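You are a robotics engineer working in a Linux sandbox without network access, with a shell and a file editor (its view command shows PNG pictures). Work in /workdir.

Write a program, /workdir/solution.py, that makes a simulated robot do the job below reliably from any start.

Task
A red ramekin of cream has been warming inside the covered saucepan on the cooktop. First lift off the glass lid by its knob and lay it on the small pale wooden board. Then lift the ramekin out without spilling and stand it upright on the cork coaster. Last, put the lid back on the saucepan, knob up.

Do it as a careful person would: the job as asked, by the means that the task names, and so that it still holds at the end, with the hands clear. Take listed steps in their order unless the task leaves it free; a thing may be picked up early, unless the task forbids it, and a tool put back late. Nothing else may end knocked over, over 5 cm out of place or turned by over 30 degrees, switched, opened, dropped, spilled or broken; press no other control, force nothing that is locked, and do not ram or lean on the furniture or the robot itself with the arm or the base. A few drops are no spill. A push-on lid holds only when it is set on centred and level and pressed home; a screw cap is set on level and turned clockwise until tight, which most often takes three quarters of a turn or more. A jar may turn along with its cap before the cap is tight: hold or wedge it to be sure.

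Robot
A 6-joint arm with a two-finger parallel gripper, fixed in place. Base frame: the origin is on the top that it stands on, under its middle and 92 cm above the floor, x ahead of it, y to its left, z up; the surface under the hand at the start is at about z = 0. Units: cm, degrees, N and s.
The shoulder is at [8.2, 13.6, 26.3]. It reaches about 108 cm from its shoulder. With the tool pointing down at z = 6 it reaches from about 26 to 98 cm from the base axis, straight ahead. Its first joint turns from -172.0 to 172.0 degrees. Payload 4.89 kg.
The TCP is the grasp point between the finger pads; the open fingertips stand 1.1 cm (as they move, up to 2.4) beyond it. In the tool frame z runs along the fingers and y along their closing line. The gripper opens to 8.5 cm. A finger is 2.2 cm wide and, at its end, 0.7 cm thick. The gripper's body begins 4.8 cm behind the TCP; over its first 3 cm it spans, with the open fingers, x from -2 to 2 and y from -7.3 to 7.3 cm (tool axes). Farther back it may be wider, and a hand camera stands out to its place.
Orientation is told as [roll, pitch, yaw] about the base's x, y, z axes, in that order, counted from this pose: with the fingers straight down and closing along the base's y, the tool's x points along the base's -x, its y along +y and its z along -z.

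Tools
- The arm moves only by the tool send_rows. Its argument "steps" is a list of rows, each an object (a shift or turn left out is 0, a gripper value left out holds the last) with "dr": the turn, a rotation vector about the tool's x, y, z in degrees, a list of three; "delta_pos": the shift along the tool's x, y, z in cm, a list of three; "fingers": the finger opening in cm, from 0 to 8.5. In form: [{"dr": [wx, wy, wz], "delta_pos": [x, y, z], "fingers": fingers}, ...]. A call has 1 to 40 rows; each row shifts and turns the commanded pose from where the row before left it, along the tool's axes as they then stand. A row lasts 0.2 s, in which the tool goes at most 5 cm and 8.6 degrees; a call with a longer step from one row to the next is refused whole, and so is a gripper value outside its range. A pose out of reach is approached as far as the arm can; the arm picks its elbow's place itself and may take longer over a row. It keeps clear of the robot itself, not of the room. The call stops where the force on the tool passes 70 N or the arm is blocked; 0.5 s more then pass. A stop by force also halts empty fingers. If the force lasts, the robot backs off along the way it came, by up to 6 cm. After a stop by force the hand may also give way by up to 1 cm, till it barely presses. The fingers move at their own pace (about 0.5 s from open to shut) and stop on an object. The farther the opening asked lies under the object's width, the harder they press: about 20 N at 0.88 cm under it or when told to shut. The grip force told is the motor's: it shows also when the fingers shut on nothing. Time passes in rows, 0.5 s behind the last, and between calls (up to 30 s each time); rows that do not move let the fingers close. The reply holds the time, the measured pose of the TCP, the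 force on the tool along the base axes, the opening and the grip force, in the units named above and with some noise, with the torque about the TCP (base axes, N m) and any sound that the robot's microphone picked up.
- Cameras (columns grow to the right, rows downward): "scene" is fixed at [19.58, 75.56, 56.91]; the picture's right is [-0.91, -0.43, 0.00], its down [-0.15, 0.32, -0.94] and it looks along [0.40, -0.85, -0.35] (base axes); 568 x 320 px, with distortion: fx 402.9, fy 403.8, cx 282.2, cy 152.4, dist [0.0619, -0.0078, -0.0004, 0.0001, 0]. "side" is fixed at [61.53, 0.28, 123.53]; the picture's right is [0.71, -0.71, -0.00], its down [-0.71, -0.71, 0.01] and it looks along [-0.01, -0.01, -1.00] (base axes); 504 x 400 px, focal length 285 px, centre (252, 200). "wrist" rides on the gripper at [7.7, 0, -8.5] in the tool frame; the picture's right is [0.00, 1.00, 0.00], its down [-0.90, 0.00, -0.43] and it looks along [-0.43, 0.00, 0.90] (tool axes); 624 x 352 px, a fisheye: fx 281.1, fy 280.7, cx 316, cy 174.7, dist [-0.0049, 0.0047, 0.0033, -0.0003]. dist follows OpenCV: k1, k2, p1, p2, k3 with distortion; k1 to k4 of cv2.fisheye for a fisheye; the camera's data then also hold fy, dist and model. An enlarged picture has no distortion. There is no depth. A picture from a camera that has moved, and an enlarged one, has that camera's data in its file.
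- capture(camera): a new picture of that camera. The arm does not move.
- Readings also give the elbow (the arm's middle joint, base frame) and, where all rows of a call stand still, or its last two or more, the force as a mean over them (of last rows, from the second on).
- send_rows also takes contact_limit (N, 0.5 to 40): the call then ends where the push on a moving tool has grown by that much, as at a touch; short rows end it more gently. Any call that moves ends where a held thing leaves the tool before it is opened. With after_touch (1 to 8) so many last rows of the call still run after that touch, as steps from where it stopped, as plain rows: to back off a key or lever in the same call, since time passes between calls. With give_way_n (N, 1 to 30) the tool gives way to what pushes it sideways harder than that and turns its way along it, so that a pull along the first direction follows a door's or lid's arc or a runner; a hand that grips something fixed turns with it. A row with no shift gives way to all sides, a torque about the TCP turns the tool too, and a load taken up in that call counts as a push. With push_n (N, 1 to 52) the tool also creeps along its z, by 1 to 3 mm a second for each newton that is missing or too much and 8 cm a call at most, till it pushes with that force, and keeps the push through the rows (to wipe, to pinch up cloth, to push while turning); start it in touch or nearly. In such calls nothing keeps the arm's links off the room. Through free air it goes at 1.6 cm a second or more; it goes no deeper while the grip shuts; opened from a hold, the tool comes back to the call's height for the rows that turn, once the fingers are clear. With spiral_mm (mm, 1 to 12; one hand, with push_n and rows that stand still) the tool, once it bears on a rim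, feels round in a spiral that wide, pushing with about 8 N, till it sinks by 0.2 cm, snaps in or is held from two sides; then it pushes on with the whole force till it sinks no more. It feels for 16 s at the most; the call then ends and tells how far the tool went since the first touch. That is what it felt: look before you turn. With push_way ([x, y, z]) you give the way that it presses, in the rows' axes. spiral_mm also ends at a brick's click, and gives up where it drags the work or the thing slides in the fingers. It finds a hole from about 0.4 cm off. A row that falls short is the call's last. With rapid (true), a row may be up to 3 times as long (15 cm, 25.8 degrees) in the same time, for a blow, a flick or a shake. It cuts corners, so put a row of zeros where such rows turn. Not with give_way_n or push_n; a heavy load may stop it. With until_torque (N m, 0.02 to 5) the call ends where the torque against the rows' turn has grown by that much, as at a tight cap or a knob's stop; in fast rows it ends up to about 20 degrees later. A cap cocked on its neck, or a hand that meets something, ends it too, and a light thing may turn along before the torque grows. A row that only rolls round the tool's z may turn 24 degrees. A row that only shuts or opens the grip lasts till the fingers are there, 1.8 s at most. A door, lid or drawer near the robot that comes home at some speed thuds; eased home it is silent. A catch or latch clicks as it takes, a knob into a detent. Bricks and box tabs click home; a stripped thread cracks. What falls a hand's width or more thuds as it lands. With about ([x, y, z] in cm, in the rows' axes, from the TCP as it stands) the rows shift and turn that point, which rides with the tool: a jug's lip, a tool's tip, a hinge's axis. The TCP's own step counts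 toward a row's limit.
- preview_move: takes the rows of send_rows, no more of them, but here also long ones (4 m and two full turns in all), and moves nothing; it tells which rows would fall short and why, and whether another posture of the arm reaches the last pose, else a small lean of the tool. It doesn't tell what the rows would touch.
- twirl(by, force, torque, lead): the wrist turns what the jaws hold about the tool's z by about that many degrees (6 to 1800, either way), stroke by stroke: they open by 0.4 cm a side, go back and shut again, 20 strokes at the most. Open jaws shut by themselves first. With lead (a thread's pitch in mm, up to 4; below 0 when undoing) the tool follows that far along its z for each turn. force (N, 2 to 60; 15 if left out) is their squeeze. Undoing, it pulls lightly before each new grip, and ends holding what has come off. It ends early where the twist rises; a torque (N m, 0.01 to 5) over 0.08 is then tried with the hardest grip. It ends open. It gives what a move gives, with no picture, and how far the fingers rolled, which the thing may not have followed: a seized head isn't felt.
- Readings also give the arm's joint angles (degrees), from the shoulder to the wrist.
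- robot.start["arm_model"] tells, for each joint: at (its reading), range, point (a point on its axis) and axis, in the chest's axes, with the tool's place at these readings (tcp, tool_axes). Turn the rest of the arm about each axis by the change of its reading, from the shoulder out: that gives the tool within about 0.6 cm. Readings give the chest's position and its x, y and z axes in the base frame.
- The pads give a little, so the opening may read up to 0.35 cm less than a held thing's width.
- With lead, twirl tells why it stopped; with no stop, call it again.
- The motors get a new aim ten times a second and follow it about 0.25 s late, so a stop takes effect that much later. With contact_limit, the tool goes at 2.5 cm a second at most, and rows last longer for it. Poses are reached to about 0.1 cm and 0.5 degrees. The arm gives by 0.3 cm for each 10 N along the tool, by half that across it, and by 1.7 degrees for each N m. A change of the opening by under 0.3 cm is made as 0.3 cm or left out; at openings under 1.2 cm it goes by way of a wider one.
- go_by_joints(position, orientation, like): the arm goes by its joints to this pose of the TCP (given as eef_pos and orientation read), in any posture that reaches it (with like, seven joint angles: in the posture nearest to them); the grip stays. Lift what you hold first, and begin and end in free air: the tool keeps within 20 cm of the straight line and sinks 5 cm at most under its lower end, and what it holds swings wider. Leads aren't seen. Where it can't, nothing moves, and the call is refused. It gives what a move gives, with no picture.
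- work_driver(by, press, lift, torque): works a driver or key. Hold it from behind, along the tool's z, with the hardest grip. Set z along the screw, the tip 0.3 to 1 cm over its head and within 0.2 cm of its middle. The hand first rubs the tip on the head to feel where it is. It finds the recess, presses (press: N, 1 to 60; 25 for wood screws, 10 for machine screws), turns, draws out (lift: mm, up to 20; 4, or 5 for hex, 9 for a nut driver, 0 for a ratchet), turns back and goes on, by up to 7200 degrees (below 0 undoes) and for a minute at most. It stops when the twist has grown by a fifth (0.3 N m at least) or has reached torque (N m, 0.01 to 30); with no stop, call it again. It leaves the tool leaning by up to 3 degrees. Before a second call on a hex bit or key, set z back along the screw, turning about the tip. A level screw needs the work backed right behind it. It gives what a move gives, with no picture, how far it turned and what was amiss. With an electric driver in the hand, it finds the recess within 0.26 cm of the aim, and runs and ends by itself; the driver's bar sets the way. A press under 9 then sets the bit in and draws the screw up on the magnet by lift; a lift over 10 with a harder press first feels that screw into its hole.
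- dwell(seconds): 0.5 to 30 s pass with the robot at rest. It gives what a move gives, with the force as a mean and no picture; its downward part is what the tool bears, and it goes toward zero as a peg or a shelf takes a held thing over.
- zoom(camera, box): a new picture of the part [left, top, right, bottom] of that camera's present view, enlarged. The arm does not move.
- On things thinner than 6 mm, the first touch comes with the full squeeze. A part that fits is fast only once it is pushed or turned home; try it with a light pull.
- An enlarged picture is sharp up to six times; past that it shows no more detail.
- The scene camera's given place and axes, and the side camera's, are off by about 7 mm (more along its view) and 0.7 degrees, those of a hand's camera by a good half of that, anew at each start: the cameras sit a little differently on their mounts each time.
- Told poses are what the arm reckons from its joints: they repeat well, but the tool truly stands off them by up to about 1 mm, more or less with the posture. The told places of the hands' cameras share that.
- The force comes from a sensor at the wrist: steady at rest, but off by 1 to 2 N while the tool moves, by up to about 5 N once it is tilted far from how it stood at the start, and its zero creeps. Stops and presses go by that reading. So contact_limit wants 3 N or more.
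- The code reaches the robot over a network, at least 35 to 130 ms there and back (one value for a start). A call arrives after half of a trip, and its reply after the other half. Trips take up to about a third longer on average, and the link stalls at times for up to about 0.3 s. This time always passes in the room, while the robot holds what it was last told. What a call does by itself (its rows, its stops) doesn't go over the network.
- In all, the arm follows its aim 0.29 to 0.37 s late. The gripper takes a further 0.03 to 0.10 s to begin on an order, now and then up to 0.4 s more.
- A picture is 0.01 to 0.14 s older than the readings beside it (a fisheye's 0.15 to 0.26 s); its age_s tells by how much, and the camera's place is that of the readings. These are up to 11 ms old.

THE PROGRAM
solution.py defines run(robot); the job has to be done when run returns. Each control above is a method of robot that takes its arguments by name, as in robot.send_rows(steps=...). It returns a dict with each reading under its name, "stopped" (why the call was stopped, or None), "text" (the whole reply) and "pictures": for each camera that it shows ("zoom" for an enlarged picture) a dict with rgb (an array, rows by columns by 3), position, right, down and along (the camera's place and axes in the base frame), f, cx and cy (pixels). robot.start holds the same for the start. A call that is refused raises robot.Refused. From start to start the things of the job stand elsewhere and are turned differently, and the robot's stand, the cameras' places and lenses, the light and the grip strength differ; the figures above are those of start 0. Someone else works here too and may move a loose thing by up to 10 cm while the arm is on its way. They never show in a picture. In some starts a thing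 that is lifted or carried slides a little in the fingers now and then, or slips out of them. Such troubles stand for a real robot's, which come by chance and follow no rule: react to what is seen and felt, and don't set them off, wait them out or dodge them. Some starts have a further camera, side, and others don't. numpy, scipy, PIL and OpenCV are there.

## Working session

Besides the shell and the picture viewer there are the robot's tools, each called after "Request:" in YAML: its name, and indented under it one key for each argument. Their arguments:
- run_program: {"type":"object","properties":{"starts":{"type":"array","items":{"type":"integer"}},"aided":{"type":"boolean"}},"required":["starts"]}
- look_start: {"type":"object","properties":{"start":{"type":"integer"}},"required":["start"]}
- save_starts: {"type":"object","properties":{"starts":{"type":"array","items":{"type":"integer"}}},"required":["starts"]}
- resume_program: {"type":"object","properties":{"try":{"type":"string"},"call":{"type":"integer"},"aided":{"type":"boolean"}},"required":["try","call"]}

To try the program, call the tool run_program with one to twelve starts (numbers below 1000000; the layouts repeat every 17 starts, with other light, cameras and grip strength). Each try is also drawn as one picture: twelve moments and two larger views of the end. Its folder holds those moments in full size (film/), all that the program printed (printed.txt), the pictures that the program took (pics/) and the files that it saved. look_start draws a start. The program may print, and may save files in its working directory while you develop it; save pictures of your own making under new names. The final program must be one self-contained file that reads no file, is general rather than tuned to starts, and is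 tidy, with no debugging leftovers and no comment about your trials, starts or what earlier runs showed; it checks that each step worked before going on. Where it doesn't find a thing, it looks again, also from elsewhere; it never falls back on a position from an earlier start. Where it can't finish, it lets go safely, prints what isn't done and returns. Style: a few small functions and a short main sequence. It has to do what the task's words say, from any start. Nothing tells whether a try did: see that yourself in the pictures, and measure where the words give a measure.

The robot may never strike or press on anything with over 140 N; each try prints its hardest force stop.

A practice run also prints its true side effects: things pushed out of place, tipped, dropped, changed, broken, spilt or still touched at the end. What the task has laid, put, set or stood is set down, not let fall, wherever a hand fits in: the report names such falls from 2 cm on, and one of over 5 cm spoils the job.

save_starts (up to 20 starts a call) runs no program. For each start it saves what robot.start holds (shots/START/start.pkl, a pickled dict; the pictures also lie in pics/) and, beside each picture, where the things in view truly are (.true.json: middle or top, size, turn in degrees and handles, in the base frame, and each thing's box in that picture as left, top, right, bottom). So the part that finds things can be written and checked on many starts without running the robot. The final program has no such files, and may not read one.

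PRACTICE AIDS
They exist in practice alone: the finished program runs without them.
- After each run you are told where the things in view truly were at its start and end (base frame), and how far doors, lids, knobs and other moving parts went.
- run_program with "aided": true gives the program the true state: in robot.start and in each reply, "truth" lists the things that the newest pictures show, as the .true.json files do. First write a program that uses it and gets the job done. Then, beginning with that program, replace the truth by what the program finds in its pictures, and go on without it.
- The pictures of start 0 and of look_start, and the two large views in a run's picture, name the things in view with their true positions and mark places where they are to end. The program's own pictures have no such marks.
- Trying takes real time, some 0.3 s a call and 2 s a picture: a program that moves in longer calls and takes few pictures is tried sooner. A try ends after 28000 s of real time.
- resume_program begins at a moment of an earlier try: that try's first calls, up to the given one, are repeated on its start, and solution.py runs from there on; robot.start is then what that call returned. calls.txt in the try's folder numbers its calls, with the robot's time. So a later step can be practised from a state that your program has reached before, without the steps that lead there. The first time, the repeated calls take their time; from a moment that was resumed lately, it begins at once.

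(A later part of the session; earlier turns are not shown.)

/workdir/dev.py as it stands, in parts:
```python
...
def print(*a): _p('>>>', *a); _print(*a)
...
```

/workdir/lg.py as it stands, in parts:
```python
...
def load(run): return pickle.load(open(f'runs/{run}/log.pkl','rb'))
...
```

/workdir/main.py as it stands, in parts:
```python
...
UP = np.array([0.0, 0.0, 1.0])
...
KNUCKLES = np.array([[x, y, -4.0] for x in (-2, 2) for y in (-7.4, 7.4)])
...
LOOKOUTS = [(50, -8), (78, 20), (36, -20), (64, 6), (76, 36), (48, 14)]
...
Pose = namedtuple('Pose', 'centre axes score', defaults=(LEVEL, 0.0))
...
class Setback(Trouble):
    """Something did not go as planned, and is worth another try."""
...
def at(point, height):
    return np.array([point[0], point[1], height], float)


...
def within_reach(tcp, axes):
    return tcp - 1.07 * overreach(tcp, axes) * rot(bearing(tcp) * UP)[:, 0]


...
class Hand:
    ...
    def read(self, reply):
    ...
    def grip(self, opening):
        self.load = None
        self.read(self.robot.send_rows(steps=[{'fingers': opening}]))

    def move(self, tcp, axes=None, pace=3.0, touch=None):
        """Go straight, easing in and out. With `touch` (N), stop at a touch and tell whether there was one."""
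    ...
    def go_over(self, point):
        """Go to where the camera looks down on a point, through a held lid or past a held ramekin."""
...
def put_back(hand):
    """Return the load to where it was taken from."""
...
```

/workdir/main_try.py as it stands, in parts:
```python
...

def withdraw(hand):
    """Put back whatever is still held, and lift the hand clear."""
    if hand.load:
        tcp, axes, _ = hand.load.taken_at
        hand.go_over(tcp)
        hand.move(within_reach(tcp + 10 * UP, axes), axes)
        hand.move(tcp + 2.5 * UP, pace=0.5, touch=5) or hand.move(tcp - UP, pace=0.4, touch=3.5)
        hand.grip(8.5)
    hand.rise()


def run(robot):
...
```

View /workdir/m1.png

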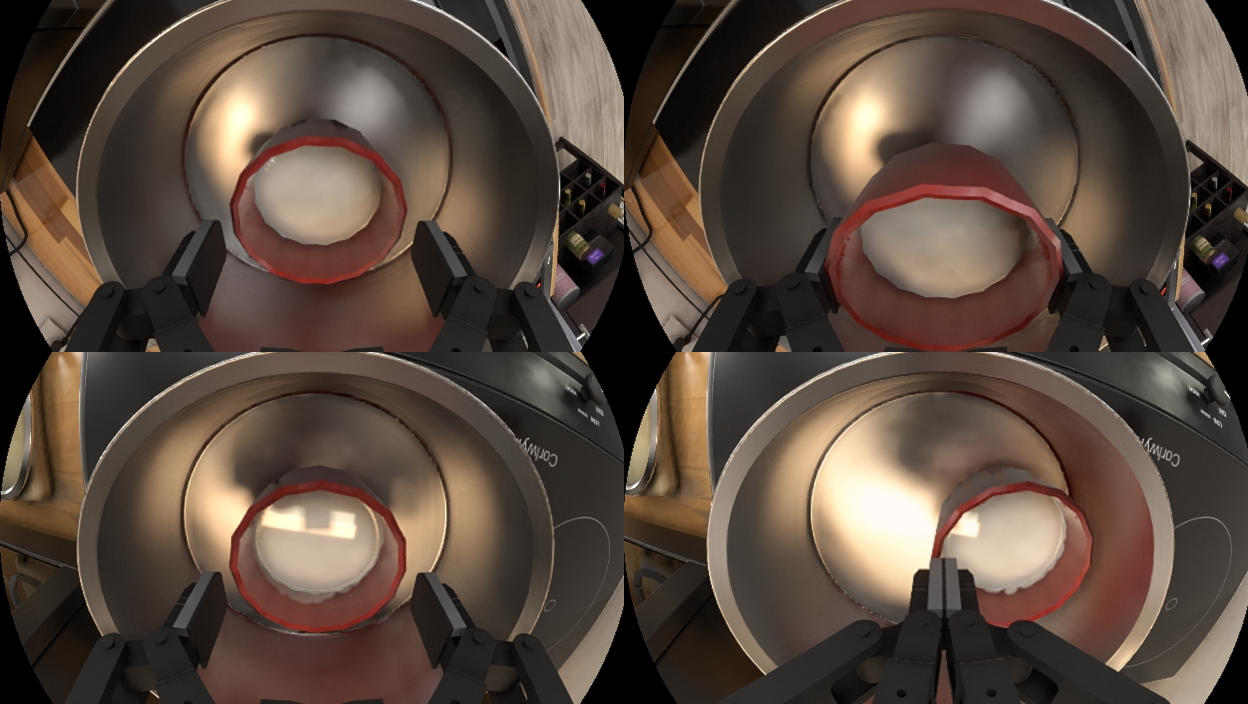

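```bash
cd /workdir && wc -l main.py && cat main.py
```

```text
613 main.py
"""Lay the saucepan's lid on the board, stand the ramekin on the coaster, and put the lid back.

Things are found by their outlines in the wrist camera's pictures. Lengths are in cm, angles in degrees.
"""
from collections import namedtuple
from dataclasses import dataclass

import cv2
import numpy as np
from scipy.ndimage import map_coordinates
from scipy.optimize import minimize
from scipy.signal import fftconvolve
from scipy.spatial import cKDTree
from scipy.spatial.transform import Rotation

UP = np.array([0.0, 0.0, 1.0])
LEVEL = np.eye(3)
FINGERS_DOWN = np.diag([-1.0, 1.0, -1.0])
SHOULDER = np.array([6.0, 0.0, 26.3])
WRIST_TO_TCP, WRIST_REACH = 24.2, 90.3
KNUCKLES = np.array([[x, y, -4.0] for x in (-2, 2) for y in (-7.4, 7.4)])
CAMERA = np.array([7.7, 0.0, -8.5])
CAMERA_CORNERS = np.array([[10.5, y, -8.0] for y in (-2.5, 2.5)])
CARRY_HEIGHT = 35.0
LOOKOUTS = [(50, -8), (78, 20), (36, -20), (64, 6), (76, 36), (48, 14)]
TRIES = 7

Pose = namedtuple('Pose', 'centre axes score', defaults=(LEVEL, 0.0))
Load = namedtuple('Load', 'thing pose_in_tool taken_at')


class Trouble(Exception):
    """The job cannot go on."""


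class Setback(Trouble):
    """Something did not go as planned, and is worth another try."""


# ---- Geometry

def rot(vector):
    return Rotation.from_rotvec(vector, degrees=True).as_matrix()


def at(point, height):
    return np.array([point[0], point[1], height], float)


def apart(one, other):
    """Distance in plan view."""
    return np.linalg.norm(np.subtract(one, other)[..., :2], axis=-1)


def tilt(pose):
    """The rotation vector that takes a level thing to this pose's slant."""
    return np.degrees(np.cross(UP, pose.axes[:, 2]))


def circle(radius):
    angle = np.linspace(0, 2 * np.pi, 168, endpoint=False)
    normals = np.stack([np.cos(angle), np.sin(angle), 0 * angle], 1)
    return radius * normals, normals


def rectangles(length, width, corner, middles=(0.0,)):
    points, normals = [], []
    for turn, out, side in ((0, length, width), (90, width, length), (180, length, width), (270, width, length)):
        axes = rot(turn * UP)
        for along in np.linspace(corner - side / 2, side / 2 - corner, int(3 * side) + 6):
            points += [axes @ [out / 2, along, 0] + [0, middle, 0] for middle in middles]
            normals += [axes[:, 0]] * len(middles)
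    return np.array(points), np.array(normals)


def grid(pose, cells, step):
    ticks = np.arange(-cells, cells + 1) * step
    return pose.centre + ticks[:, None, None] * pose.axes[:, 0] + ticks[None, :, None] * pose.axes[:, 1]


# ---- The things and the job (colours are log(value + 20))

def plain_wood(colours):
    red, green, blue = np.moveaxis(colours, -1, 0)
    return (green > 4.3) * (red > green - 0.02) * (green > blue + 0.1) * (1 - np.abs(edge_field(colours, 0.7, 0.03)))


def red_glaze(colours):
    return colours[..., 0] > colours[..., 1] + 0.25


def black_knob(colours):
    return colours[..., 1] < 4.9


@dataclass(eq=False)
class Shape:
    name: str
    points: np.ndarray          # a flat outline ...
    normals: np.ndarray
    edges: tuple = ((0, 0),)    # ... along which edges run, so far outward and upward; the first two are searched for
    heights: tuple = (0.0,)     # where the outline may lie above the worktop
    turns: tuple = (0,)
    slants: tuple = ()
    step: float = 0.2           # of the search
    faint: float = 0.03         # the contrast at which an edge counts half
    sure: float = 0.55          # the score from which it counts as found
    spread: tuple = (1, 1, 1, 10, 10, 0)    # how far a fit may shift and turn it
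    look: object = None         # a colour test, made on the outline scaled by `face` and raised by `face_height`
    face: tuple = (1.0,)
    face_height: float = 0.0
    grip_height: float = 0.0    # of the TCP over the outline
    width: float = 0.0          # between the fingers
    hovers: tuple = ()          # heights over the grip at which to look again


INSIDE = tuple(np.linspace(0.3, 0.8, 8))
LID = Shape('lid', *circle(8.62), edges=((0.45, -0.27), (-0.37, 0.1), (-0.52, -0.45), (-6.57, 4.15)),
            heights=tuple(np.arange(1.2, 19, 1.5)), slants=(12, 24),
            look=black_knob, face=(0.05, 0.1), face_height=4.6, grip_height=4.55, width=4.1, hovers=(3.5,))
RAMEKIN = Shape('ramekin', *circle(3.91), edges=((-0.16, -0.08), (0.21, -0.08)), heights=tuple(np.arange(3.5, 13, 1.5)),
                look=red_glaze, grip_height=-2.2, width=8.1, hovers=(11.0, 4.2))
PAN = Shape('saucepan', *circle(9.05), heights=(15.5,), spread=(1, 1, 0, 0, 0, 0))
COASTER = Shape('coaster', *circle(4.6), heights=(0.8,), faint=0.01, sure=0.48, spread=(1, 1, 0, 0, 0, 0),
                look=plain_wood, face=INSIDE)
BOARD = Shape('board', *rectangles(19.8, 11.8, 1.0), heights=(2.3,), turns=tuple(range(0, 180, 5)), step=0.4,
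              spread=(1, 1, 0, 0, 0, 10), look=plain_wood, face=INSIDE)
PADS = Shape('finger pads', *rectangles(3.5, 0.55, 0.15, (-4.73, 4.73)), step=0.08,
             spread=(0.3, 0.3, 0.3, 0.7, 0.7, 0.7))
PADS_IN_TOOL = Pose(np.array([1.1, 0.0, -0.88]), rot([0, 89.3, 0]))
PAN_INSIDE = 8.15

# seat: the height of the thing's outline over the place's; play: how far off its middle it may be put
Step = namedtuple('Step', 'words thing place seat play')
STEPS = [Step('lay the lid on the board', LID, BOARD, 1.9, 2.8),
         Step('stand the ramekin on the coaster', RAMEKIN, COASTER, 4.2, 0.0),
         Step('put the lid back on the saucepan', LID, PAN, 0.5, 0.0)]


# ---- Seeing

class View:
    """A fisheye picture. `pads` is where this camera sees the finger pads, which corrects its told place."""

    def __init__(self, picture, tcp, axes, pads):
        self.lens, self.tcp, self.axes, self.pads = picture, tcp, axes, pads
        self.image = cv2.GaussianBlur(np.log(picture['rgb'].astype(np.float32) + 20), (0, 0), 0.8)
        self.clear = np.pad(np.ones(np.subtract(self.image.shape[:2], 2), np.float32), 1)

    def pixels(self, points):
        lens = self.lens
        local = ((points - self.tcp) @ self.axes - PADS_IN_TOOL.centre) @ PADS_IN_TOOL.axes
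        points = (local @ self.pads.axes.T + self.pads.centre) @ self.axes.T + self.tcp
        local = (points - lens['position']) @ np.array([lens['right'], lens['down'], lens['along']]).T
        across = np.linalg.norm(local[..., :2], axis=-1, keepdims=True) + 1e-9
        angle = np.arctan2(across, local[..., 2:])
        angle = angle * np.polyval([*lens['dist'][::-1], 1], angle ** 2)
        return local[..., :2] / across * angle * [lens['f'], lens['fy']] + [lens['cx'], lens['cy']]

    def sample(self, image, points):
        return cv2.remap(image, self.pixels(points).astype(np.float32), None, cv2.INTER_LINEAR,
                         borderMode=cv2.BORDER_REPLICATE)

    def colours(self, points):
        return self.sample(self.image, points)

    def hide(self, line):
        cv2.polylines(self.clear, [self.pixels(line).round().astype(np.int32)], True, 0, 34)


def outline(shape, pose):
    return pose.centre + shape.points @ pose.axes.T


def edge_field(image, blur, faint):
    """Edges as complex numbers: the angle is twice their normal's, the length levels off at 1."""
    down, across = np.gradient(cv2.GaussianBlur(image, (0, 0), blur), axis=(0, 1))
    edges = ((down + 1j * across) ** 2).sum(-1)
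    return edges / (np.abs(edges) + faint ** 2)


def match(view, shape, guess, reach):
    """The pose in the guess's plane at which edges and colours agree best with the shape."""
    size = int(np.linalg.norm(shape.points, axis=1).max() / shape.step) + 4
    places = grid(guess, int(reach / shape.step) + size, shape.step)
    edges = edge_field(view.colours(places), 0.7, shape.faint) * view.sample(view.clear, places)
    look = shape.look and shape.look(view.colours(places + shape.face_height * guess.axes[:, 2])).astype(np.float32)
    centres = places[size:-size, size:-size]

    def mean_over(image, points, weights):
        kernel = np.zeros((2 * size + 1, 2 * size + 1), image.dtype)
        cells = size - np.round(points / shape.step).astype(int)
        np.add.at(kernel, (cells[..., 0], cells[..., 1]), weights)
        return fftconvolve(image, kernel, 'valid').real / cells[..., 0].size

    def best(turn):
        points, normals = shape.points @ turn.T, shape.normals @ turn.T
        lines = np.array([points + outward * normals for outward, _ in shape.edges[:2]])
        scores = mean_over(edges, lines, (normals[:, 0] - 1j * normals[:, 1]) ** 2)
        if shape.look:
            scores *= mean_over(look, np.multiply.outer(shape.face, points), 1)
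        scores[np.linalg.norm(centres - guess.centre, axis=-1) > reach] = 0
        return Pose(centres.reshape(-1, 3)[scores.argmax()], guess.axes @ turn, scores.max())

    return max((best(rot(turn * UP)) for turn in shape.turns), key=lambda pose: pose.score)


def refine(view, shape, guess):
    """Shift and turn the shape until its edges lie on the picture's. Returns the misfit and the pose.

    An edge that the picture lacks lowers the score: without its knob, the lid looks much like the open saucepan.
    """
    free = np.diag(shape.spread)[np.flatnonzero(shape.spread)]
    lines = np.array([shape.points + outward * shape.normals + upward * UP for outward, upward in shape.edges])
    strokes = np.array([lines, lines + 0.01 * np.cross(UP, shape.normals)]).reshape(2, -1, 3)

    def changed(change):
        shift, turn = np.split(change @ free, 2)
        return Pose(guess.centre + shift, rot(turn) @ guess.axes, guess.score)

    def support(change, edges):
        pose = changed(change)
        starts, ends = view.pixels(pose.centre + strokes @ pose.axes.T)
        along = (ends - starts) @ [-1j, 1]
        crossing = map_coordinates(edges, starts.T[::-1], order=1) * (along / np.abs(along)) ** 2
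        return -crossing.real.reshape(len(lines), -1).mean(1)

    def misfit(change, edges):
        return 0.02 * change @ change - support(change, edges).mean()

    change = np.zeros(len(free))
    for blur, size in ((1.3, 0.3), (0.1, 0.1)):
        simplex = change + size * np.vstack([np.eye(len(free)), np.full(len(free), -0.5)])
        edges = edge_field(view.image, blur, 0.1) * view.clear
        change = minimize(misfit, change, (edges,), 'Nelder-Mead',
                          options={'initial_simplex': simplex, 'xatol': 0.01, 'fatol': 0.001}).x
    weakest = support(change, edge_field(view.image, 0.7, shape.faint)).min()
    return misfit(change, edges), changed(change)._replace(score=min(guess.score, weakest + 0.3))


def fit(view, shape, guess, reach, rises=(0.0,), slants=()):
    """The shape's likeliest pose within reach of the guess, searched in planes that far above it.

    If it matches poorly there, it is also tried at the given slants, as it may lie after a fall.
    """
    def ranked(planes, within):
        return sorted((match(view, shape, plane, within) for plane in planes), key=lambda pose: -pose.score)[:3]

    matches = ranked((Pose(guess.centre + rise * guess.axes[:, 2], guess.axes) for rise in rises), reach)
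    if matches[0].score < 0.75:
        matches += ranked((Pose(matches[0].centre + rise * UP, rot(turn * UP) @ rot([slant, 0, 0]))
                           for slant in slants for turn in range(0, 360, 30) for rise in (-1, 0, 1, 2)), 4)
    likely = [pose for pose in matches if pose.score >= max(other.score for other in matches) - 0.2]
    return min((refine(view, shape, pose) for pose in likely), key=lambda result: result[0])[1]


def appliances(view, around, cork):
    """The points near a place that are dark, or far less red than the cork, and so are not bare worktop."""
    places = grid(Pose(at(around, 3.0)), 45, 0.4)
    red, green, _ = np.moveaxis(view.colours(places), -1, 0)
    covered = (red < 4.6) | (red - green < cork[0] - cork[1] - 0.18)
    covered &= (view.sample(view.clear, places) > 0.5) & (apart(places, around) < 18)
    return places[cv2.morphologyEx(covered.astype(np.uint8), cv2.MORPH_OPEN, np.ones((3, 3), np.uint8)) > 0]


# ---- Moving

def attitude(yaw, lean):
    """Tool axes with the fingers leaning out towards the yaw and the camera on the opposite side."""
    return rot(yaw * UP) @ rot([0, -lean, 0]) @ FINGERS_DOWN


def bearing(point):
    return np.degrees(np.arctan2(point[1] - SHOULDER[1], point[0] - SHOULDER[0]))


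def overreach(tcp, axes):
    return max(0.0, np.linalg.norm(tcp - WRIST_TO_TCP * axes[:, 2] - SHOULDER) - WRIST_REACH)


def within_reach(tcp, axes):
    return tcp - 1.07 * overreach(tcp, axes) * rot(bearing(tcp) * UP)[:, 0]


def lean_for(tcp):
    """The least lean with which the arm reaches a little above this point."""
    return next((lean for lean in range(15) if not overreach(tcp + 4 * UP, attitude(bearing(tcp), lean))), 15)


def leaned_out(tcp, axes):
    """These axes, leaning out further if the arm could not get to the point otherwise."""
    options = (rot(-lean * rot(bearing(tcp) * UP)[:, 1]) @ axes for lean in range(15))
    return next((option for option in options if not overreach(tcp, option)), axes)


class Hand:
    """The gripper with its camera, what it holds and what it has seen."""

    def __init__(self, robot):
        self.robot, self.pads, self.load = robot, PADS_IN_TOOL, None
        self.seen, self.obstacles = {}, np.empty((0, 3))
        self.read(robot.start)

    def read(self, reply):
        self.reply, self.tcp = reply, np.array(reply['eef_pos'], float)
        self.axes = Rotation.from_euler('xyz', reply['orientation'], degrees=True).as_matrix() @ FINGERS_DOWN
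        slipped = 'left the tool' in str(reply['stopped'])
        if self.load and (slipped or reply['gripper_width'] < self.load.thing.width - 1):
            thing = self.load.thing
            self.seen[thing], self.load = Pose(self.tcp), None
            raise Setback(f'the {thing.name} slipped out of the fingers')

    def in_base(self, pose):
        return Pose(self.tcp + self.axes @ pose.centre, self.axes @ pose.axes, pose.score)

    def in_tool(self, pose):
        return Pose((pose.centre - self.tcp) @ self.axes, self.axes.T @ pose.axes, pose.score)

    def grip(self, opening):
        self.load = None
        self.read(self.robot.send_rows(steps=[{'fingers': opening}]))

    def move(self, tcp, axes=None, pace=3.0, touch=None):
        """Go straight, easing in and out. With `touch` (N), stop at a touch and tell whether there was one."""
        shift = (tcp - self.tcp) @ self.axes
        turn = np.zeros(3) if axes is None else Rotation.from_matrix(self.axes.T @ axes).as_rotvec(degrees=True)
        count = np.clip(np.ceil(1.5 * max(np.linalg.norm(shift) / pace, np.linalg.norm(turn) / 6)), 2, 39)
        time = np.linspace(0, 1, int(count) + 1)
        way = time ** 2 * (3 - 2 * time)
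        rows = [{'delta_pos': (part * shift @ rot(done * turn)).tolist(), 'dr': (part * turn).tolist()}
                for done, part in zip(way, np.diff(way))]
        self.read(self.robot.send_rows(steps=rows + [{}], **({'contact_limit': touch} if touch else {})))
        if self.reply['stopped'] and not touch:
            raise Trouble(f"the arm was {self.reply['stopped']}")
        return bool(self.reply['stopped'])

    def rise(self):
        """Go up to the carrying height, at first slowly and straight."""
        if self.tcp[2] < CARRY_HEIGHT - 4:
            self.move(within_reach(self.tcp + 4 * UP, self.axes), pace=1.0)
            self.move(within_reach(at(self.tcp, CARRY_HEIGHT), self.axes))

    def levelled(self, yaw):
        """The tool axes at this yaw in which the load hangs level."""
        axes = rot(-tilt(self.in_base(self.load.pose_in_tool))) @ self.axes
        return rot((yaw - np.degrees(np.arctan2(-axes[0, 1], axes[1, 1]))) * UP) @ axes

    def go_over(self, point):
        """Go to where the camera looks down on a point, through a held lid or past a held ramekin."""
        self.rise()
        point = at(point, CARRY_HEIGHT)
        yaw = roomy_yaw(self, point)
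        axes = self.levelled(yaw) if self.load else attitude(yaw, 0)
        beyond = 2.0 if self.load and self.load.thing is RAMEKIN else -3.5
        self.move(within_reach(point + beyond * rot(yaw * UP)[:, 0], axes), axes)

    def look(self):
        """Take a picture, and measure in it how the load now sits in the fingers."""
        view = View(self.robot.capture(camera='wrist')['pictures']['wrist'], self.tcp, self.axes, self.pads)
        if self.load:
            thing = self.load.thing
            pose = fit(view, thing, self.in_base(self.load.pose_in_tool), 1.5, np.arange(-3.2, 0.9, 0.4))
            if pose.score > 0.6 * thing.sure:
                self.load = self.load._replace(pose_in_tool=self.in_tool(pose))
            view.hide(outline(thing, self.in_base(self.load.pose_in_tool)))
        return view


# ---- Choosing where and how

def shortfall(points, obstacles, margin):
    """By how much each point lacks this margin to the nearest obstacle."""
    return np.maximum(0, margin - cKDTree(obstacles[:, :2]).query(points[..., :2])[0])


def roomy_yaw(hand, point):
    """The yaw that keeps the knuckles and the camera away from the appliances at a point."""
    def cost(turn):
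        corners = point + np.vstack([KNUCKLES, CAMERA_CORNERS]) @ attitude(bearing(point) + turn, 0).T
        return (shortfall(corners, hand.obstacles, 5.0) ** 2).sum() + (turn / 40) ** 2

    return bearing(point) + min(range(-70, 71, 5), key=cost)


def roomy_spot(hand, step):
    """Where on its place the thing goes: in the middle, unless it needs room from its neighbours."""
    middle = hand.seen[step.place].centre + step.seat * UP
    spots = grid(Pose(middle), 14, 0.2).reshape(-1, 3)
    spots = spots[apart(spots, middle) <= step.play + 0.01]
    obstacles = np.vstack([hand.obstacles, hand.seen[COASTER].centre + circle(6.0)[0]])
    return spots[np.argmin(shortfall(spots, obstacles, 9.8) + 0.1 * apart(spots, middle))]


def lined_up(hand, tcp, axes, slant):
    """The tool axes turned to suit a thing that lies at a slant, as far as there is room for the wrist."""
    for turn in (slant, slant / 2):
        if np.linalg.norm(turn) > 5 and not shortfall(tcp - 18 * rot(turn) @ axes[:, 2], hand.obstacles, 4.0):
            return rot(turn) @ axes
    return axes


def grip_pose(hand, thing, lean):
    """The pose of the TCP for taking a thing. In the saucepan, knuckles and camera have to clear the wall."""
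    pose, pan = hand.seen[thing], hand.seen[PAN].centre
    aim = pose.centre + thing.grip_height * pose.axes[:, 2]
    if aim[2] > pan[2] or apart(aim, pan) > PAN_INSIDE:
        return Pose(aim, leaned_out(aim, lined_up(hand, aim, attitude(roomy_yaw(hand, aim), lean), tilt(pose))))
    aim[2] = max(aim[2], pan[2] + 1.3 - (attitude(0, lean) @ CAMERA)[2])

    def option(turn):
        axes = attitude(bearing(aim) + turn, lean)
        sideways = axes[:, 0] * [1, 1, 0]
        tcp = aim + np.clip((pan - aim + 4 * axes[:, 2]) @ sideways, -0.4, 0.4) * sideways
        tight = max(0, apart(tcp + KNUCKLES @ axes.T, pan).max() - PAN_INSIDE + 0.3)
        return Pose(tcp, axes, tight + 0.5 * overreach(tcp + 2 * UP, axes) + abs(turn) / 600)

    return min(map(option, range(-85, 86, 5)), key=lambda pose: pose.score)


# ---- The work

def sight(hand, view, shape, near, reach):
    """Search a picture for a thing, and remember where it is."""
    pose = fit(view, shape, Pose(at(near, 0)), reach, shape.heights, shape.slants)
    if pose.score < shape.sure:
        return None
    hand.seen[shape] = pose
    return pose


def locate(hand, shape):
    """Find a thing from right above it: where it was last seen, or else from one lookout after another."""
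    for lookout in [None] + LOOKOUTS:
        guess = hand.seen.get(shape)
        if lookout:
            hand.go_over(lookout)
            guess = sight(hand, hand.look(), shape, lookout, 25)
        for _ in range(3):
            if guess is None:
                break
            hand.go_over(guess.centre)
            view = hand.look()
            found = sight(hand, view, shape, guess.centre, 12)
            if found and apart(found.centre, guess.centre) < 3:
                return view
            guess = found
    raise Setback(f'the {shape.name} was not found')


def measure(hand, shape):
    """Measure from nearby a thing that has been located."""
    pose = fit(hand.look(), shape, hand.seen[shape], 2.5, np.arange(-1.8, 0.7, 0.6), shape.slants)
    if pose.score < shape.sure or apart(pose.centre, hand.seen[shape].centre) > 2:
        raise Setback(f'the {shape.name} is not where it was')
    hand.seen[shape] = pose
    return pose


def still_there(hand, view, place, share):
    """Whether, in the poor view past a load, a place matches where it was by this share of the best match around."""
    here, around = (match(view, place, hand.seen[place], reach).score for reach in (1.2, 12))
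    return here > max(0.2, share * around)


def follow(hand, place):
    """Carry the load over a place, and after it if it has been moved."""
    for _ in range(3):
        near = hand.seen[place].centre
        hand.go_over(near)
        view = hand.look()
        if not (sight(hand, view, place, near, 12) or still_there(hand, view, place, 0.75)):
            break
        if apart(hand.seen[place].centre, near) < 3:
            return
    raise Setback(f'the {place.name} is not where it was')


def survey(hand):
    """Find out how the camera sits, where the things are and what stands near them."""
    hand.grip(8.5)
    for lookout in LOOKOUTS:
        hand.go_over(lookout)
        pads = fit(hand.look(), PADS, hand.in_base(PADS_IN_TOOL), 2.5, np.arange(-1.2, 1.3, 0.15))
        if pads.score > PADS.sure:
            break
    else:
        raise Trouble('the camera does not show the fingers')
    hand.pads = hand.in_tool(pads)
    views = {place: locate(hand, place) for place in (COASTER, BOARD)}
    cork = np.median(views[COASTER].colours(grid(hand.seen[COASTER], 5, 0.4)), axis=(0, 1))
    hand.obstacles = np.vstack([appliances(view, hand.seen[place].centre, cork) for place, view in views.items()])
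    locate(hand, LID)
    hand.seen[PAN] = hand.seen[RAMEKIN] = hand.seen[LID]


def pick(hand, step):
    """Take the step's thing, leaning as much as the farther of its two places needs."""
    thing = step.thing
    hand.rise()
    hand.grip(8.5)
    view = locate(hand, thing)
    if thing is RAMEKIN:
        sight(hand, view, PAN, hand.seen[PAN].centre, 12)
    ends = hand.seen[thing].centre, at(hand.seen[step.place].centre, step.place.heights[0] + step.seat)
    lean = max(lean_for(end + thing.grip_height * UP) for end in ends)
    for hover in thing.hovers:
        tcp, axes, _ = grip_pose(hand, thing, lean)
        hand.move(within_reach(tcp + hover * UP, axes), axes)
        pose = measure(hand, thing)
    tcp, axes, _ = grip_pose(hand, thing, lean)
    hand.move(tcp + thing.hovers[-1] * UP, axes, pace=1.0)
    if hand.move(tcp, pace=0.5, touch=5) and hand.tcp[2] > tcp[2] + 0.4:
        raise Setback(f'the fingers touched something on their way round the {thing.name}')
    hand.grip(0)
    if abs(hand.reply['gripper_width'] - thing.width) > 0.6:
        hand.grip(8.5)
        raise Setback(f'the fingers did not close on the {thing.name}')
    hand.load = Load(thing, hand.in_tool(pose), Pose(hand.tcp, hand.axes))


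def lift(hand):
    """Lift the load off, and put it back if it has slid towards the fingertips."""
    thing, as_taken, taken_at = hand.load
    hand.move(taken_at.centre + 4 * UP, pace=1.0)
    hand.look()
    if hand.load.pose_in_tool.centre[2] > as_taken.centre[2] + 1.3:
        hand.move(taken_at.centre, pace=0.4, touch=3.5)
        hand.grip(8.5)
        raise Setback(f'the {thing.name} slid in the fingers')


def put_pose(hand, step):
    """The pose of the TCP at which the load rests on its place, as level as the arm's reach allows."""
    spot = roomy_spot(hand, step)
    axes = leaned_out(spot + step.thing.grip_height * UP, hand.levelled(roomy_yaw(hand, spot)))
    return Pose(spot - axes @ hand.load.pose_in_tool.centre, axes)


def set_down(hand, tcp, axes):
    """Lower the load until it rests, which it should do with the TCP at this pose, and let go."""
    hand.move(tcp + 2.5 * UP, axes, pace=2.0)
    if not hand.move(tcp - 1.5 * UP, pace=0.4, touch=3.5) or hand.tcp[2] > tcp[2] + 1.5:
        raise Setback(f'the {hand.load.thing.name} did not come to rest at the right height')
    hand.seen[hand.load.thing] = hand.in_base(hand.load.pose_in_tool)
    hand.grip(8.5)


def put(hand, step):
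    """Bring the load to its place and set it down. If the place seems gone on the way down, look again from above."""
    for _ in range(2):
        follow(hand, step.place)
        tcp, axes, _ = put_pose(hand, step)
        hand.move(within_reach(at(tcp, max(22, tcp[2] + 6)), axes), axes)
        if still_there(hand, hand.look(), step.place, 0.95):
            break
    set_down(hand, *put_pose(hand, step)[:2])


def put_back(hand):
    """Return the load to where it was taken from."""
    tcp, axes, _ = hand.load.taken_at
    hand.go_over(tcp)
    hand.move(within_reach(tcp + 10 * UP, axes), axes)
    if not hand.move(tcp + 2.5 * UP, pace=0.5, touch=5):
        hand.move(tcp - UP, pace=0.4, touch=3.5)
    hand.grip(8.5)


def check(hand, step):
    """See that the thing rests level on its place."""
    hand.move(hand.tcp + 4.5 * UP, pace=1.0)
    pose = measure(hand, step.thing)
    hand.go_over(pose.centre)
    view = hand.look()
    view.hide(outline(step.thing, pose))
    sight(hand, view, step.place, pose.centre, 12)
    miss = pose.centre - hand.seen[step.place].centre - step.seat * UP
    if apart(miss, 0) > step.play + 1.3 or abs(miss[2]) > 0.4 or np.linalg.norm(tilt(pose)) > 3:
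        raise Setback(f'the {step.thing.name} does not rest well on the {step.place.name}')


def carry_out(hand, step):
    """Do a step. After a setback with a load in hand, put it back and look for its place with a clear view."""
    for _ in range(TRIES):
        try:
            if hand.load:
                put_back(hand)
                locate(hand, step.place)
            pick(hand, step)
            lift(hand)
            put(hand, step)
            check(hand, step)
            return
        except Setback as setback:
            print(f'Setback: {setback}.')
    raise Trouble(f'{TRIES} tries were not enough')


def run(robot):
    hand, to_do = Hand(robot), list(STEPS)
    try:
        survey(hand)
        while to_do:
            carry_out(hand, to_do[0])
            print(f'Done: {to_do.pop(0).words}.')
    except (Trouble, robot.Refused) as trouble:
        print(f"Stopped: {trouble}. Not done: {'; '.join(step.words for step in to_do)}.")
    try:
        if hand.load:
            put_back(hand)
        hand.go_over(LOOKOUTS[0])
    except (Trouble, robot.Refused) as trouble:
        print(f'While withdrawing: {trouble}.')
```

```bash
cd /workdir && cat dev.py && echo ------- && cat dev5.py && echo ------- && cat dev6.py && echo ---- && cat solution.py && ls runs | tail -40
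```

```text
# ======== development hooks ========
import pickle as _pk, time as _time
_f = open('dbg.txt', 'w'); _LOG = []; _TR = {}; _H = [None]
np.set_printoptions(linewidth=200, suppress=True)
def _p(*a): _f.write(' '.join(map(str, a)) + '\n'); _f.flush()
_print = print
def print(*a): _p('>>>', *a); _print(*a)
_N = {'lid': ('saucepan lid', -1.7), 'ramekin': ('ramekin', 2.1), 'board': ('wooden trivet', 0.8), 'coaster': ('cork coaster', 0.4), 'saucepan': ('saucepan', 4.4)}
def _true(name):
    if name not in _N or _N[name][0] not in _TR: return None
    t = _TR[_N[name][0]]; c = np.array(t['centre']) + _N[name][1] * UP
    if name == 'saucepan': c -= 8.33 * rot(t['yaw'] * UP)[:, 0]
    return c, t.get('tilt')
_read = Hand.read
def _r(self, reply):
    _t(self, reply); return _read(self, reply)
def _t(self, reply):
    for t in reply.get('truth') or []:
        n = t['name']
        if n in _TR and n in [v[0] for v in _N.values()] and not (self.load and _N[self.load.thing.name][0] == n) and np.linalg.norm(np.subtract(t['centre'], _TR[n]['centre'])) > 0.25:
            _p('   !!', n, _TR[n]['centre'], '->', t['centre'], t['yaw'], t['tilt'])
        _TR[n] = t
    _H[0] = self
    return reply
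Hand.read = _r
_move = Hand.move
def _m(self, tcp, axes=None, **kw):
    try: return _move(self, tcp, axes, **kw)
    finally:
        r = self.reply
        _p('mv t%.0f' % r['time_s'], np.round(tcp, 1), 'ori', r['orientation'], 'err', (self.tcp - tcp).round(2), 'F', r['ft_force'], 'T', r['wrist_torque'] if kw.get('touch') else '', 'w', r['gripper_width'], 'elb', r['joint angles'][3], (r['stopped'] or '')[:60], [l for l in r['text'].split('\n') if 'sound' in l or 'heard' in l] or '')
Hand.move = _m
_grip = Hand.grip
def _g(self, w):
    _grip(self, w); r = self.reply; _p('grip', w, r['gripper_width'], r['grasp_force'], r['ft_force'])
Hand.grip = _g
_fit = fit
def fit(view, shape, guess, reach, rises=(0.0,), slants=()):
    t0 = _time.process_time(); p = _fit(view, shape, guess, reach, rises, slants); t = _true(shape.name); h = _H[0]
    held = h.load and h.load.thing is shape
    _p('  fit', 'held' if held else '', shape.name, 'reach', reach, 'z %.0f' % view.tcp[2], 'score %.2f' % p.score, p.centre.round(2), 'tilt', tilt(p)[:2].round(1), 'intool %s' % h.in_tool(p).centre.round(2) if held else '', 'ERR %s %s' % ((p.centre - t[0]).round(2), t[1]) if t else '', '%.1fs' % (_time.process_time() - t0))
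    if not _LOG or _LOG[-1][1] is not view.lens: _LOG.append((shape.name, view.lens, view.tcp, view.axes, dict(_TR), h.reply['gripper_width'], tuple(view.pads)))
    return p
_match = match
def match(view, shape, guess, reach):
    p = _match(view, shape, guess, reach)
    if __import__('sys')._getframe(2).f_code.co_name == 'still_there': _p('  mid', shape.name, reach, '%.2f' % p.score, (p.centre - guess.centre).round(1))
    return p
_run = run
class _R:
    def __init__(s, r): s._r = r
    def __getattr__(s, n): return getattr(s._r, n)
    def capture(s, **k): return _t(_H[0], s._r.capture(**k))
def run(robot):
    try: _run(_R(robot))
    finally: _pk.dump(_LOG, open('log.pkl', 'wb'))
-------

def run(robot):
    hand = Hand(_R(robot))
    hand.grip(8.5)
    hand.go_over(LOOKOUTS[0])
    hand.pads = hand.in_tool(fit(hand.look(), PADS, hand.in_base(PADS_IN_TOOL), 2.5, np.arange(-1.2, 1.3, 0.15)))
    for place, c in ((COASTER, CO), (BOARD, BO)):
        hand.seen[place] = Pose(np.array(c)); hand.go_over(c)
        hand.obstacles = np.vstack([hand.obstacles, appliances(hand.look(), np.array(c))])
    near = apart(hand.obstacles, _TR['saucepan lid']['centre']) < 9.5; _p('obstacle points on the lid', near.sum()); hand.obstacles = hand.obstacles[~near]
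    hand.seen[PAN] = Pose(np.array(PA)); hand.seen[LID] = Pose(np.array(LI))
    try:
        carry_out(hand, STEPS[2]); print('done')
    except Trouble as e: print(e)
    withdraw(hand)
-------

_locate = locate; _follow = follow; _rng = np.random.default_rng(); _once = set()
def _shift(hand, shape, d, toward=None):
    a = _rng.uniform(0, 360) if toward is None else toward + _rng.uniform(-60, 60)
    p = hand.seen[shape]; hand.seen[shape] = p._replace(centre=p.centre + d * rot(a * UP)[:, 0]); _p('SHIFT', shape.name, round(d, 1), round(a))
def _wrap(fn):
    def g(hand, shape):
        global _rng
        if not _once: _rng = np.random.default_rng(int(abs(hand.pads.centre[0]) * 1e6))
        key = (shape.name, len([k for k in _once if k[0] == 'done']))
        first = key not in _once and shape in hand.seen
        if first: _once.add(key); _shift(hand, shape, _rng.uniform(4, 10))
        v = fn(hand, shape)
        if first and shape is not RAMEKIN: _shift(hand, shape, _rng.uniform(2, 9), 150)
        return v
    return g
locate = _wrap(_locate); follow = _wrap(_follow)
_check = check
def check(hand, step):
    _check(hand, step); _once.add(('done', step.words))
----
def run(robot):
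    s = robot.start
    print({k: s[k] for k in ('eef_pos','orientation','gripper_width','grasp_force','ft_force','stopped') if k in s})
    robot.capture(camera='wrist')
    r = robot.dwell(seconds=1); print(r['gripper_width'], r['grasp_force'], r['ft_force'])
    robot.capture(camera='wrist')
025_start18
025_start31
025_start6
026_start18
026_start22
026_start28
026_start6
027_start19
027_start27
027_start6
028_start102
028_start103
028_start104
028_start105
028_start106
028_start107
028_start108
028_start109
028_start110
029_start111
029_start112
029_start113
029_start114
029_start115
029_start116
029_start117
029_start118
030_start123457
030_start2001
030_start250019
030_start333338
030_start3517
030_start470001
030_start48210
030_start612345
030_start77773
030_start808080
030_start90412
030_start999983
031_start470001
```

```bash
cd /workdir && sed -n 40,80p runs/030_start470001/calls.txt | cut -c1-260; cat runs/030_start470001/printed.txt; cat runs/031_start470001/printed.txt; ls runs/031_start470001 runs/031_start470001/pics
```

```text
40 70.5 s send_rows
41 71.8 s send_rows
42 71.8 s capture
43 72.9 s send_rows
44 77.6 s send_rows
45 77.6 s capture
46 80.8 s send_rows
47 80.9 s capture
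48 82.9 s send_rows
49 82.9 s capture
50 84.5 s send_rows
51 88.1 s send_rows
52 89.8 s send_rows
53 91.9 s send_rows
54 92.0 s capture
55 93.9 s send_rows
56 96.0 s send_rows
57 98.5 s send_rows
58 100.0 s send_rows
59 101.3 s send_rows
60 101.4 s capture
61 105.5 s send_rows
62 105.6 s capture
63 107.7 s send_rows
64 107.7 s capture
65 109.3 s send_rows
66 112.8 s send_rows
67 114.5 s send_rows
68 116.7 s send_rows
69 117.8 s send_rows
70 120.1 s send_rows
71 122.8 s send_rows
72 128.7 s send_rows
Done: lay the lid on the board.
Setback: the ramekin slipped out of the fingers.
Setback: the ramekin slipped out of the fingers.
Stopped: the arm was stopped in row 3: the held thing left the tool; the commanded pose is now the measured one. Not done: stand the ramekin on the coaster; put the lid back on the saucepan.
{'eef_pos': [91.07, 20.87, 13.3], 'orientation': [0.0, -0.3, -35.8], 'gripper_width': 0.0, 'grasp_force': 11.2, 'ft_force': [-1.4, -0.4, 4.9], 'stopped': 'stopped in row 7: the held thing left the tool; the commanded pose is now the measured one'}
0.0 11.4 [-1.0, -0.4, 4.7]
runs/031_start470001:
calls.txt
film
film.png
pics
printed.txt
solution.py

runs/031_start470001/pics:
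089_wrist.json
089_wrist.png
091_wrist.json
091_wrist.png
```

```bash
cd /workdir && grep -h "^grip" runs/02[0-7]*/dbg.txt | awk '$2==0' | awk '{print $3, $4}' | sort -n | awk 'NR%6==0' | tr '\n' ';'; cat tl.py
```

```text
4.03 29.1;4.04 25.7;4.04 30.8;4.05 36.0;4.08 31.0;4.09 28.9;4.1 23.4;7.92 28.3;8.07 36.4;import sys,json,os,numpy as np
np.set_printoptions(suppress=True,linewidth=200)
d=sys.argv[1]; a=int(sys.argv[2])
ps=sorted(f for f in os.listdir(d+'/pics') if f.endswith('wrist.json'))[1:]
k=0
for l in open(d+'/calls.txt'):
    n=int(l.split()[0]); s=l.strip()
    if 'capture' in l:
        j=json.load(open(d+'/pics/'+ps[k])); 
        r,dn,al=[np.array(j[x]) for x in('right','down','along')]
        z=-0.43*dn+0.903*al; x=-0.903*dn-0.43*al
        s+=f" {ps[k][:3]} tcp {(np.array(j['position'])-7.7*x+8.5*z).round(1)} z {z.round(2)} yaw {np.degrees(np.arctan2(-r[0],r[1])):.0f}"; k+=1
    if n>=a: print(s)
```

```bash
cd /workdir && cp main.py main_v7.py && python - <<'EOF'
s = open('main.py').read()
def rep(a, b):
    global s
    assert s.count(a) == 1, (s.count(a), a)
    s = s.replace(a, b)
rep("""CAMERA = np.array([7.7, 0.0, -8.5])
CAMERA_CORNERS = np.array([[10.5, y, -8.0] for y in (-2.5, 2.5)])
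""", """CAMERA = np.array([7.7, 0.0, -8.5])
HAND_CORNERS = np.vstack([KNUCKLES, [[10.5, y, -8.0] for y in (-2.5, 2.5)]])
OPEN, SQUEEZE = 8.5, 1.3
""")
rep("np.vstack([KNUCKLES, CAMERA_CORNERS]) @", "HAND_CORNERS @")
rep("""        if self.load and (slipped or reply['gripper_width'] < self.load.thing.width - 1):
            thing = self.load.thing
            self.seen[thing], self.load = Pose(self.tcp), None
            raise Setback""", """        if self.load and (slipped or reply['gripper_width'] < self.load.thing.width - 0.7 * SQUEEZE):
            thing = self.load.thing
            self.seen[thing] = Pose(self.tcp)
            self.grip(OPEN)
            raise Setback""")
rep("""    def rise(self):""", """    def lower(self, tcp, axes):
        \"\"\"Go down through what should be free air. At a touch, remember that the hand has no room there.\"\"\"
        if self.move(within_reach(tcp, axes), axes, pace=1.0, touch=10):
            self.obstacles = np.vstack([self.obstacles, self.tcp + HAND_CORNERS @ self.axes.T])
            raise Setback('the hand touched something on its way down')

    def rise(self):""")
rep("""    hand.rise()
    hand.grip(8.5)
    view = locate""", """    view = locate""")
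rep("""        hand.move(within_reach(tcp + hover * UP, axes), axes)
""", """        hand.lower(tcp + hover * UP, axes)
""")
rep("""    hand.move(tcp + thing.hovers[-1] * UP, axes, pace=1.0)
""", """    hand.lower(tcp + thing.hovers[-1] * UP, axes)
""")
rep("    hand.grip(0)\n", "    hand.grip(thing.width - SQUEEZE)\n")
rep("    hand.move(tcp + 2.5 * UP, axes, pace=2.0)\n", "    hand.lower(tcp + 2.5 * UP, axes)\n")
rep("        hand.move(within_reach(at(tcp, max(22, tcp[2] + 6)), axes), axes)\n", "        hand.lower(at(tcp, max(22, tcp[2] + 6)), axes)\n")
s = s.replace("hand.grip(8.5)", "hand.grip(OPEN)")
rep("""def run(robot):""", """def withdraw(hand):
    \"\"\"Put back what is still held, and take the hand clear.\"\"\"
    try:
        if hand.load:
            put_back(hand)
    except Setback as setback:
        print(f'Setback: {setback}.')
    hand.go_over(LOOKOUTS[0])


def run(robot):""")
rep("""        if hand.load:
            put_back(hand)
        hand.go_over(LOOKOUTS[0])
    except (Trouble""", """        withdraw(hand)
    except (Trouble""")
open('main.py', 'w').write(s)
EOF
diff main_v7.py main.py; cat main.py dev.py > solution.py
```

```text
23c23,24
< CAMERA_CORNERS = np.array([[10.5, y, -8.0] for y in (-2.5, 2.5)])
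---
> HAND_CORNERS = np.vstack([KNUCKLES, [[10.5, y, -8.0] for y in (-2.5, 2.5)]])
> OPEN, SQUEEZE = 8.5, 1.3
308c309
<         if self.load and (slipped or reply['gripper_width'] < self.load.thing.width - 1):
---
>         if self.load and (slipped or reply['gripper_width'] < self.load.thing.width - 0.7 * SQUEEZE):
310c311,312
<             self.seen[thing], self.load = Pose(self.tcp), None
---
>             self.seen[thing] = Pose(self.tcp)
>             self.grip(OPEN)
336a339,344
>     def lower(self, tcp, axes):
>         """Go down through what should be free air. At a touch, remember that the hand has no room there."""
>         if self.move(within_reach(tcp, axes), axes, pace=1.0, touch=10):
>             self.obstacles = np.vstack([self.obstacles, self.tcp + HAND_CORNERS @ self.axes.T])
>             raise Setback('the hand touched something on its way down')
> 
379c387
<         corners = point + np.vstack([KNUCKLES, CAMERA_CORNERS]) @ attitude(bearing(point) + turn, 0).T
---
>         corners = point + HAND_CORNERS @ attitude(bearing(point) + turn, 0).T
480c488
<     hand.grip(8.5)
---
>     hand.grip(OPEN)
499,500d506
<     hand.rise()
<     hand.grip(8.5)
508c514
<         hand.move(within_reach(tcp + hover * UP, axes), axes)
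---
>         hand.lower(tcp + hover * UP, axes)
511c517
<     hand.move(tcp + thing.hovers[-1] * UP, axes, pace=1.0)
---
>     hand.lower(tcp + thing.hovers[-1] * UP, axes)
514c520
<     hand.grip(0)
---
>     hand.grip(thing.width - SQUEEZE)
516c522
<         hand.grip(8.5)
---
>         hand.grip(OPEN)
528c534
<         hand.grip(8.5)
---
>         hand.grip(OPEN)
541c547
<     hand.move(tcp + 2.5 * UP, axes, pace=2.0)
---
>     hand.lower(tcp + 2.5 * UP, axes)
545c551
<     hand.grip(8.5)
---
>     hand.grip(OPEN)
553c559
<         hand.move(within_reach(at(tcp, max(22, tcp[2] + 6)), axes), axes)
---
>         hand.lower(at(tcp, max(22, tcp[2] + 6)), axes)
566c572
<     hand.grip(8.5)
---
>     hand.grip(OPEN)
598a605,614
> def withdraw(hand):
>     """Put back what is still held, and take the hand clear."""
>     try:
>         if hand.load:
>             put_back(hand)
>     except Setback as setback:
>         print(f'Setback: {setback}.')
>     hand.go_over(LOOKOUTS[0])
> 
> 
609,611c625
<         if hand.load:
<             put_back(hand)
<         hand.go_over(LOOKOUTS[0])
---
>         withdraw(hand)
```

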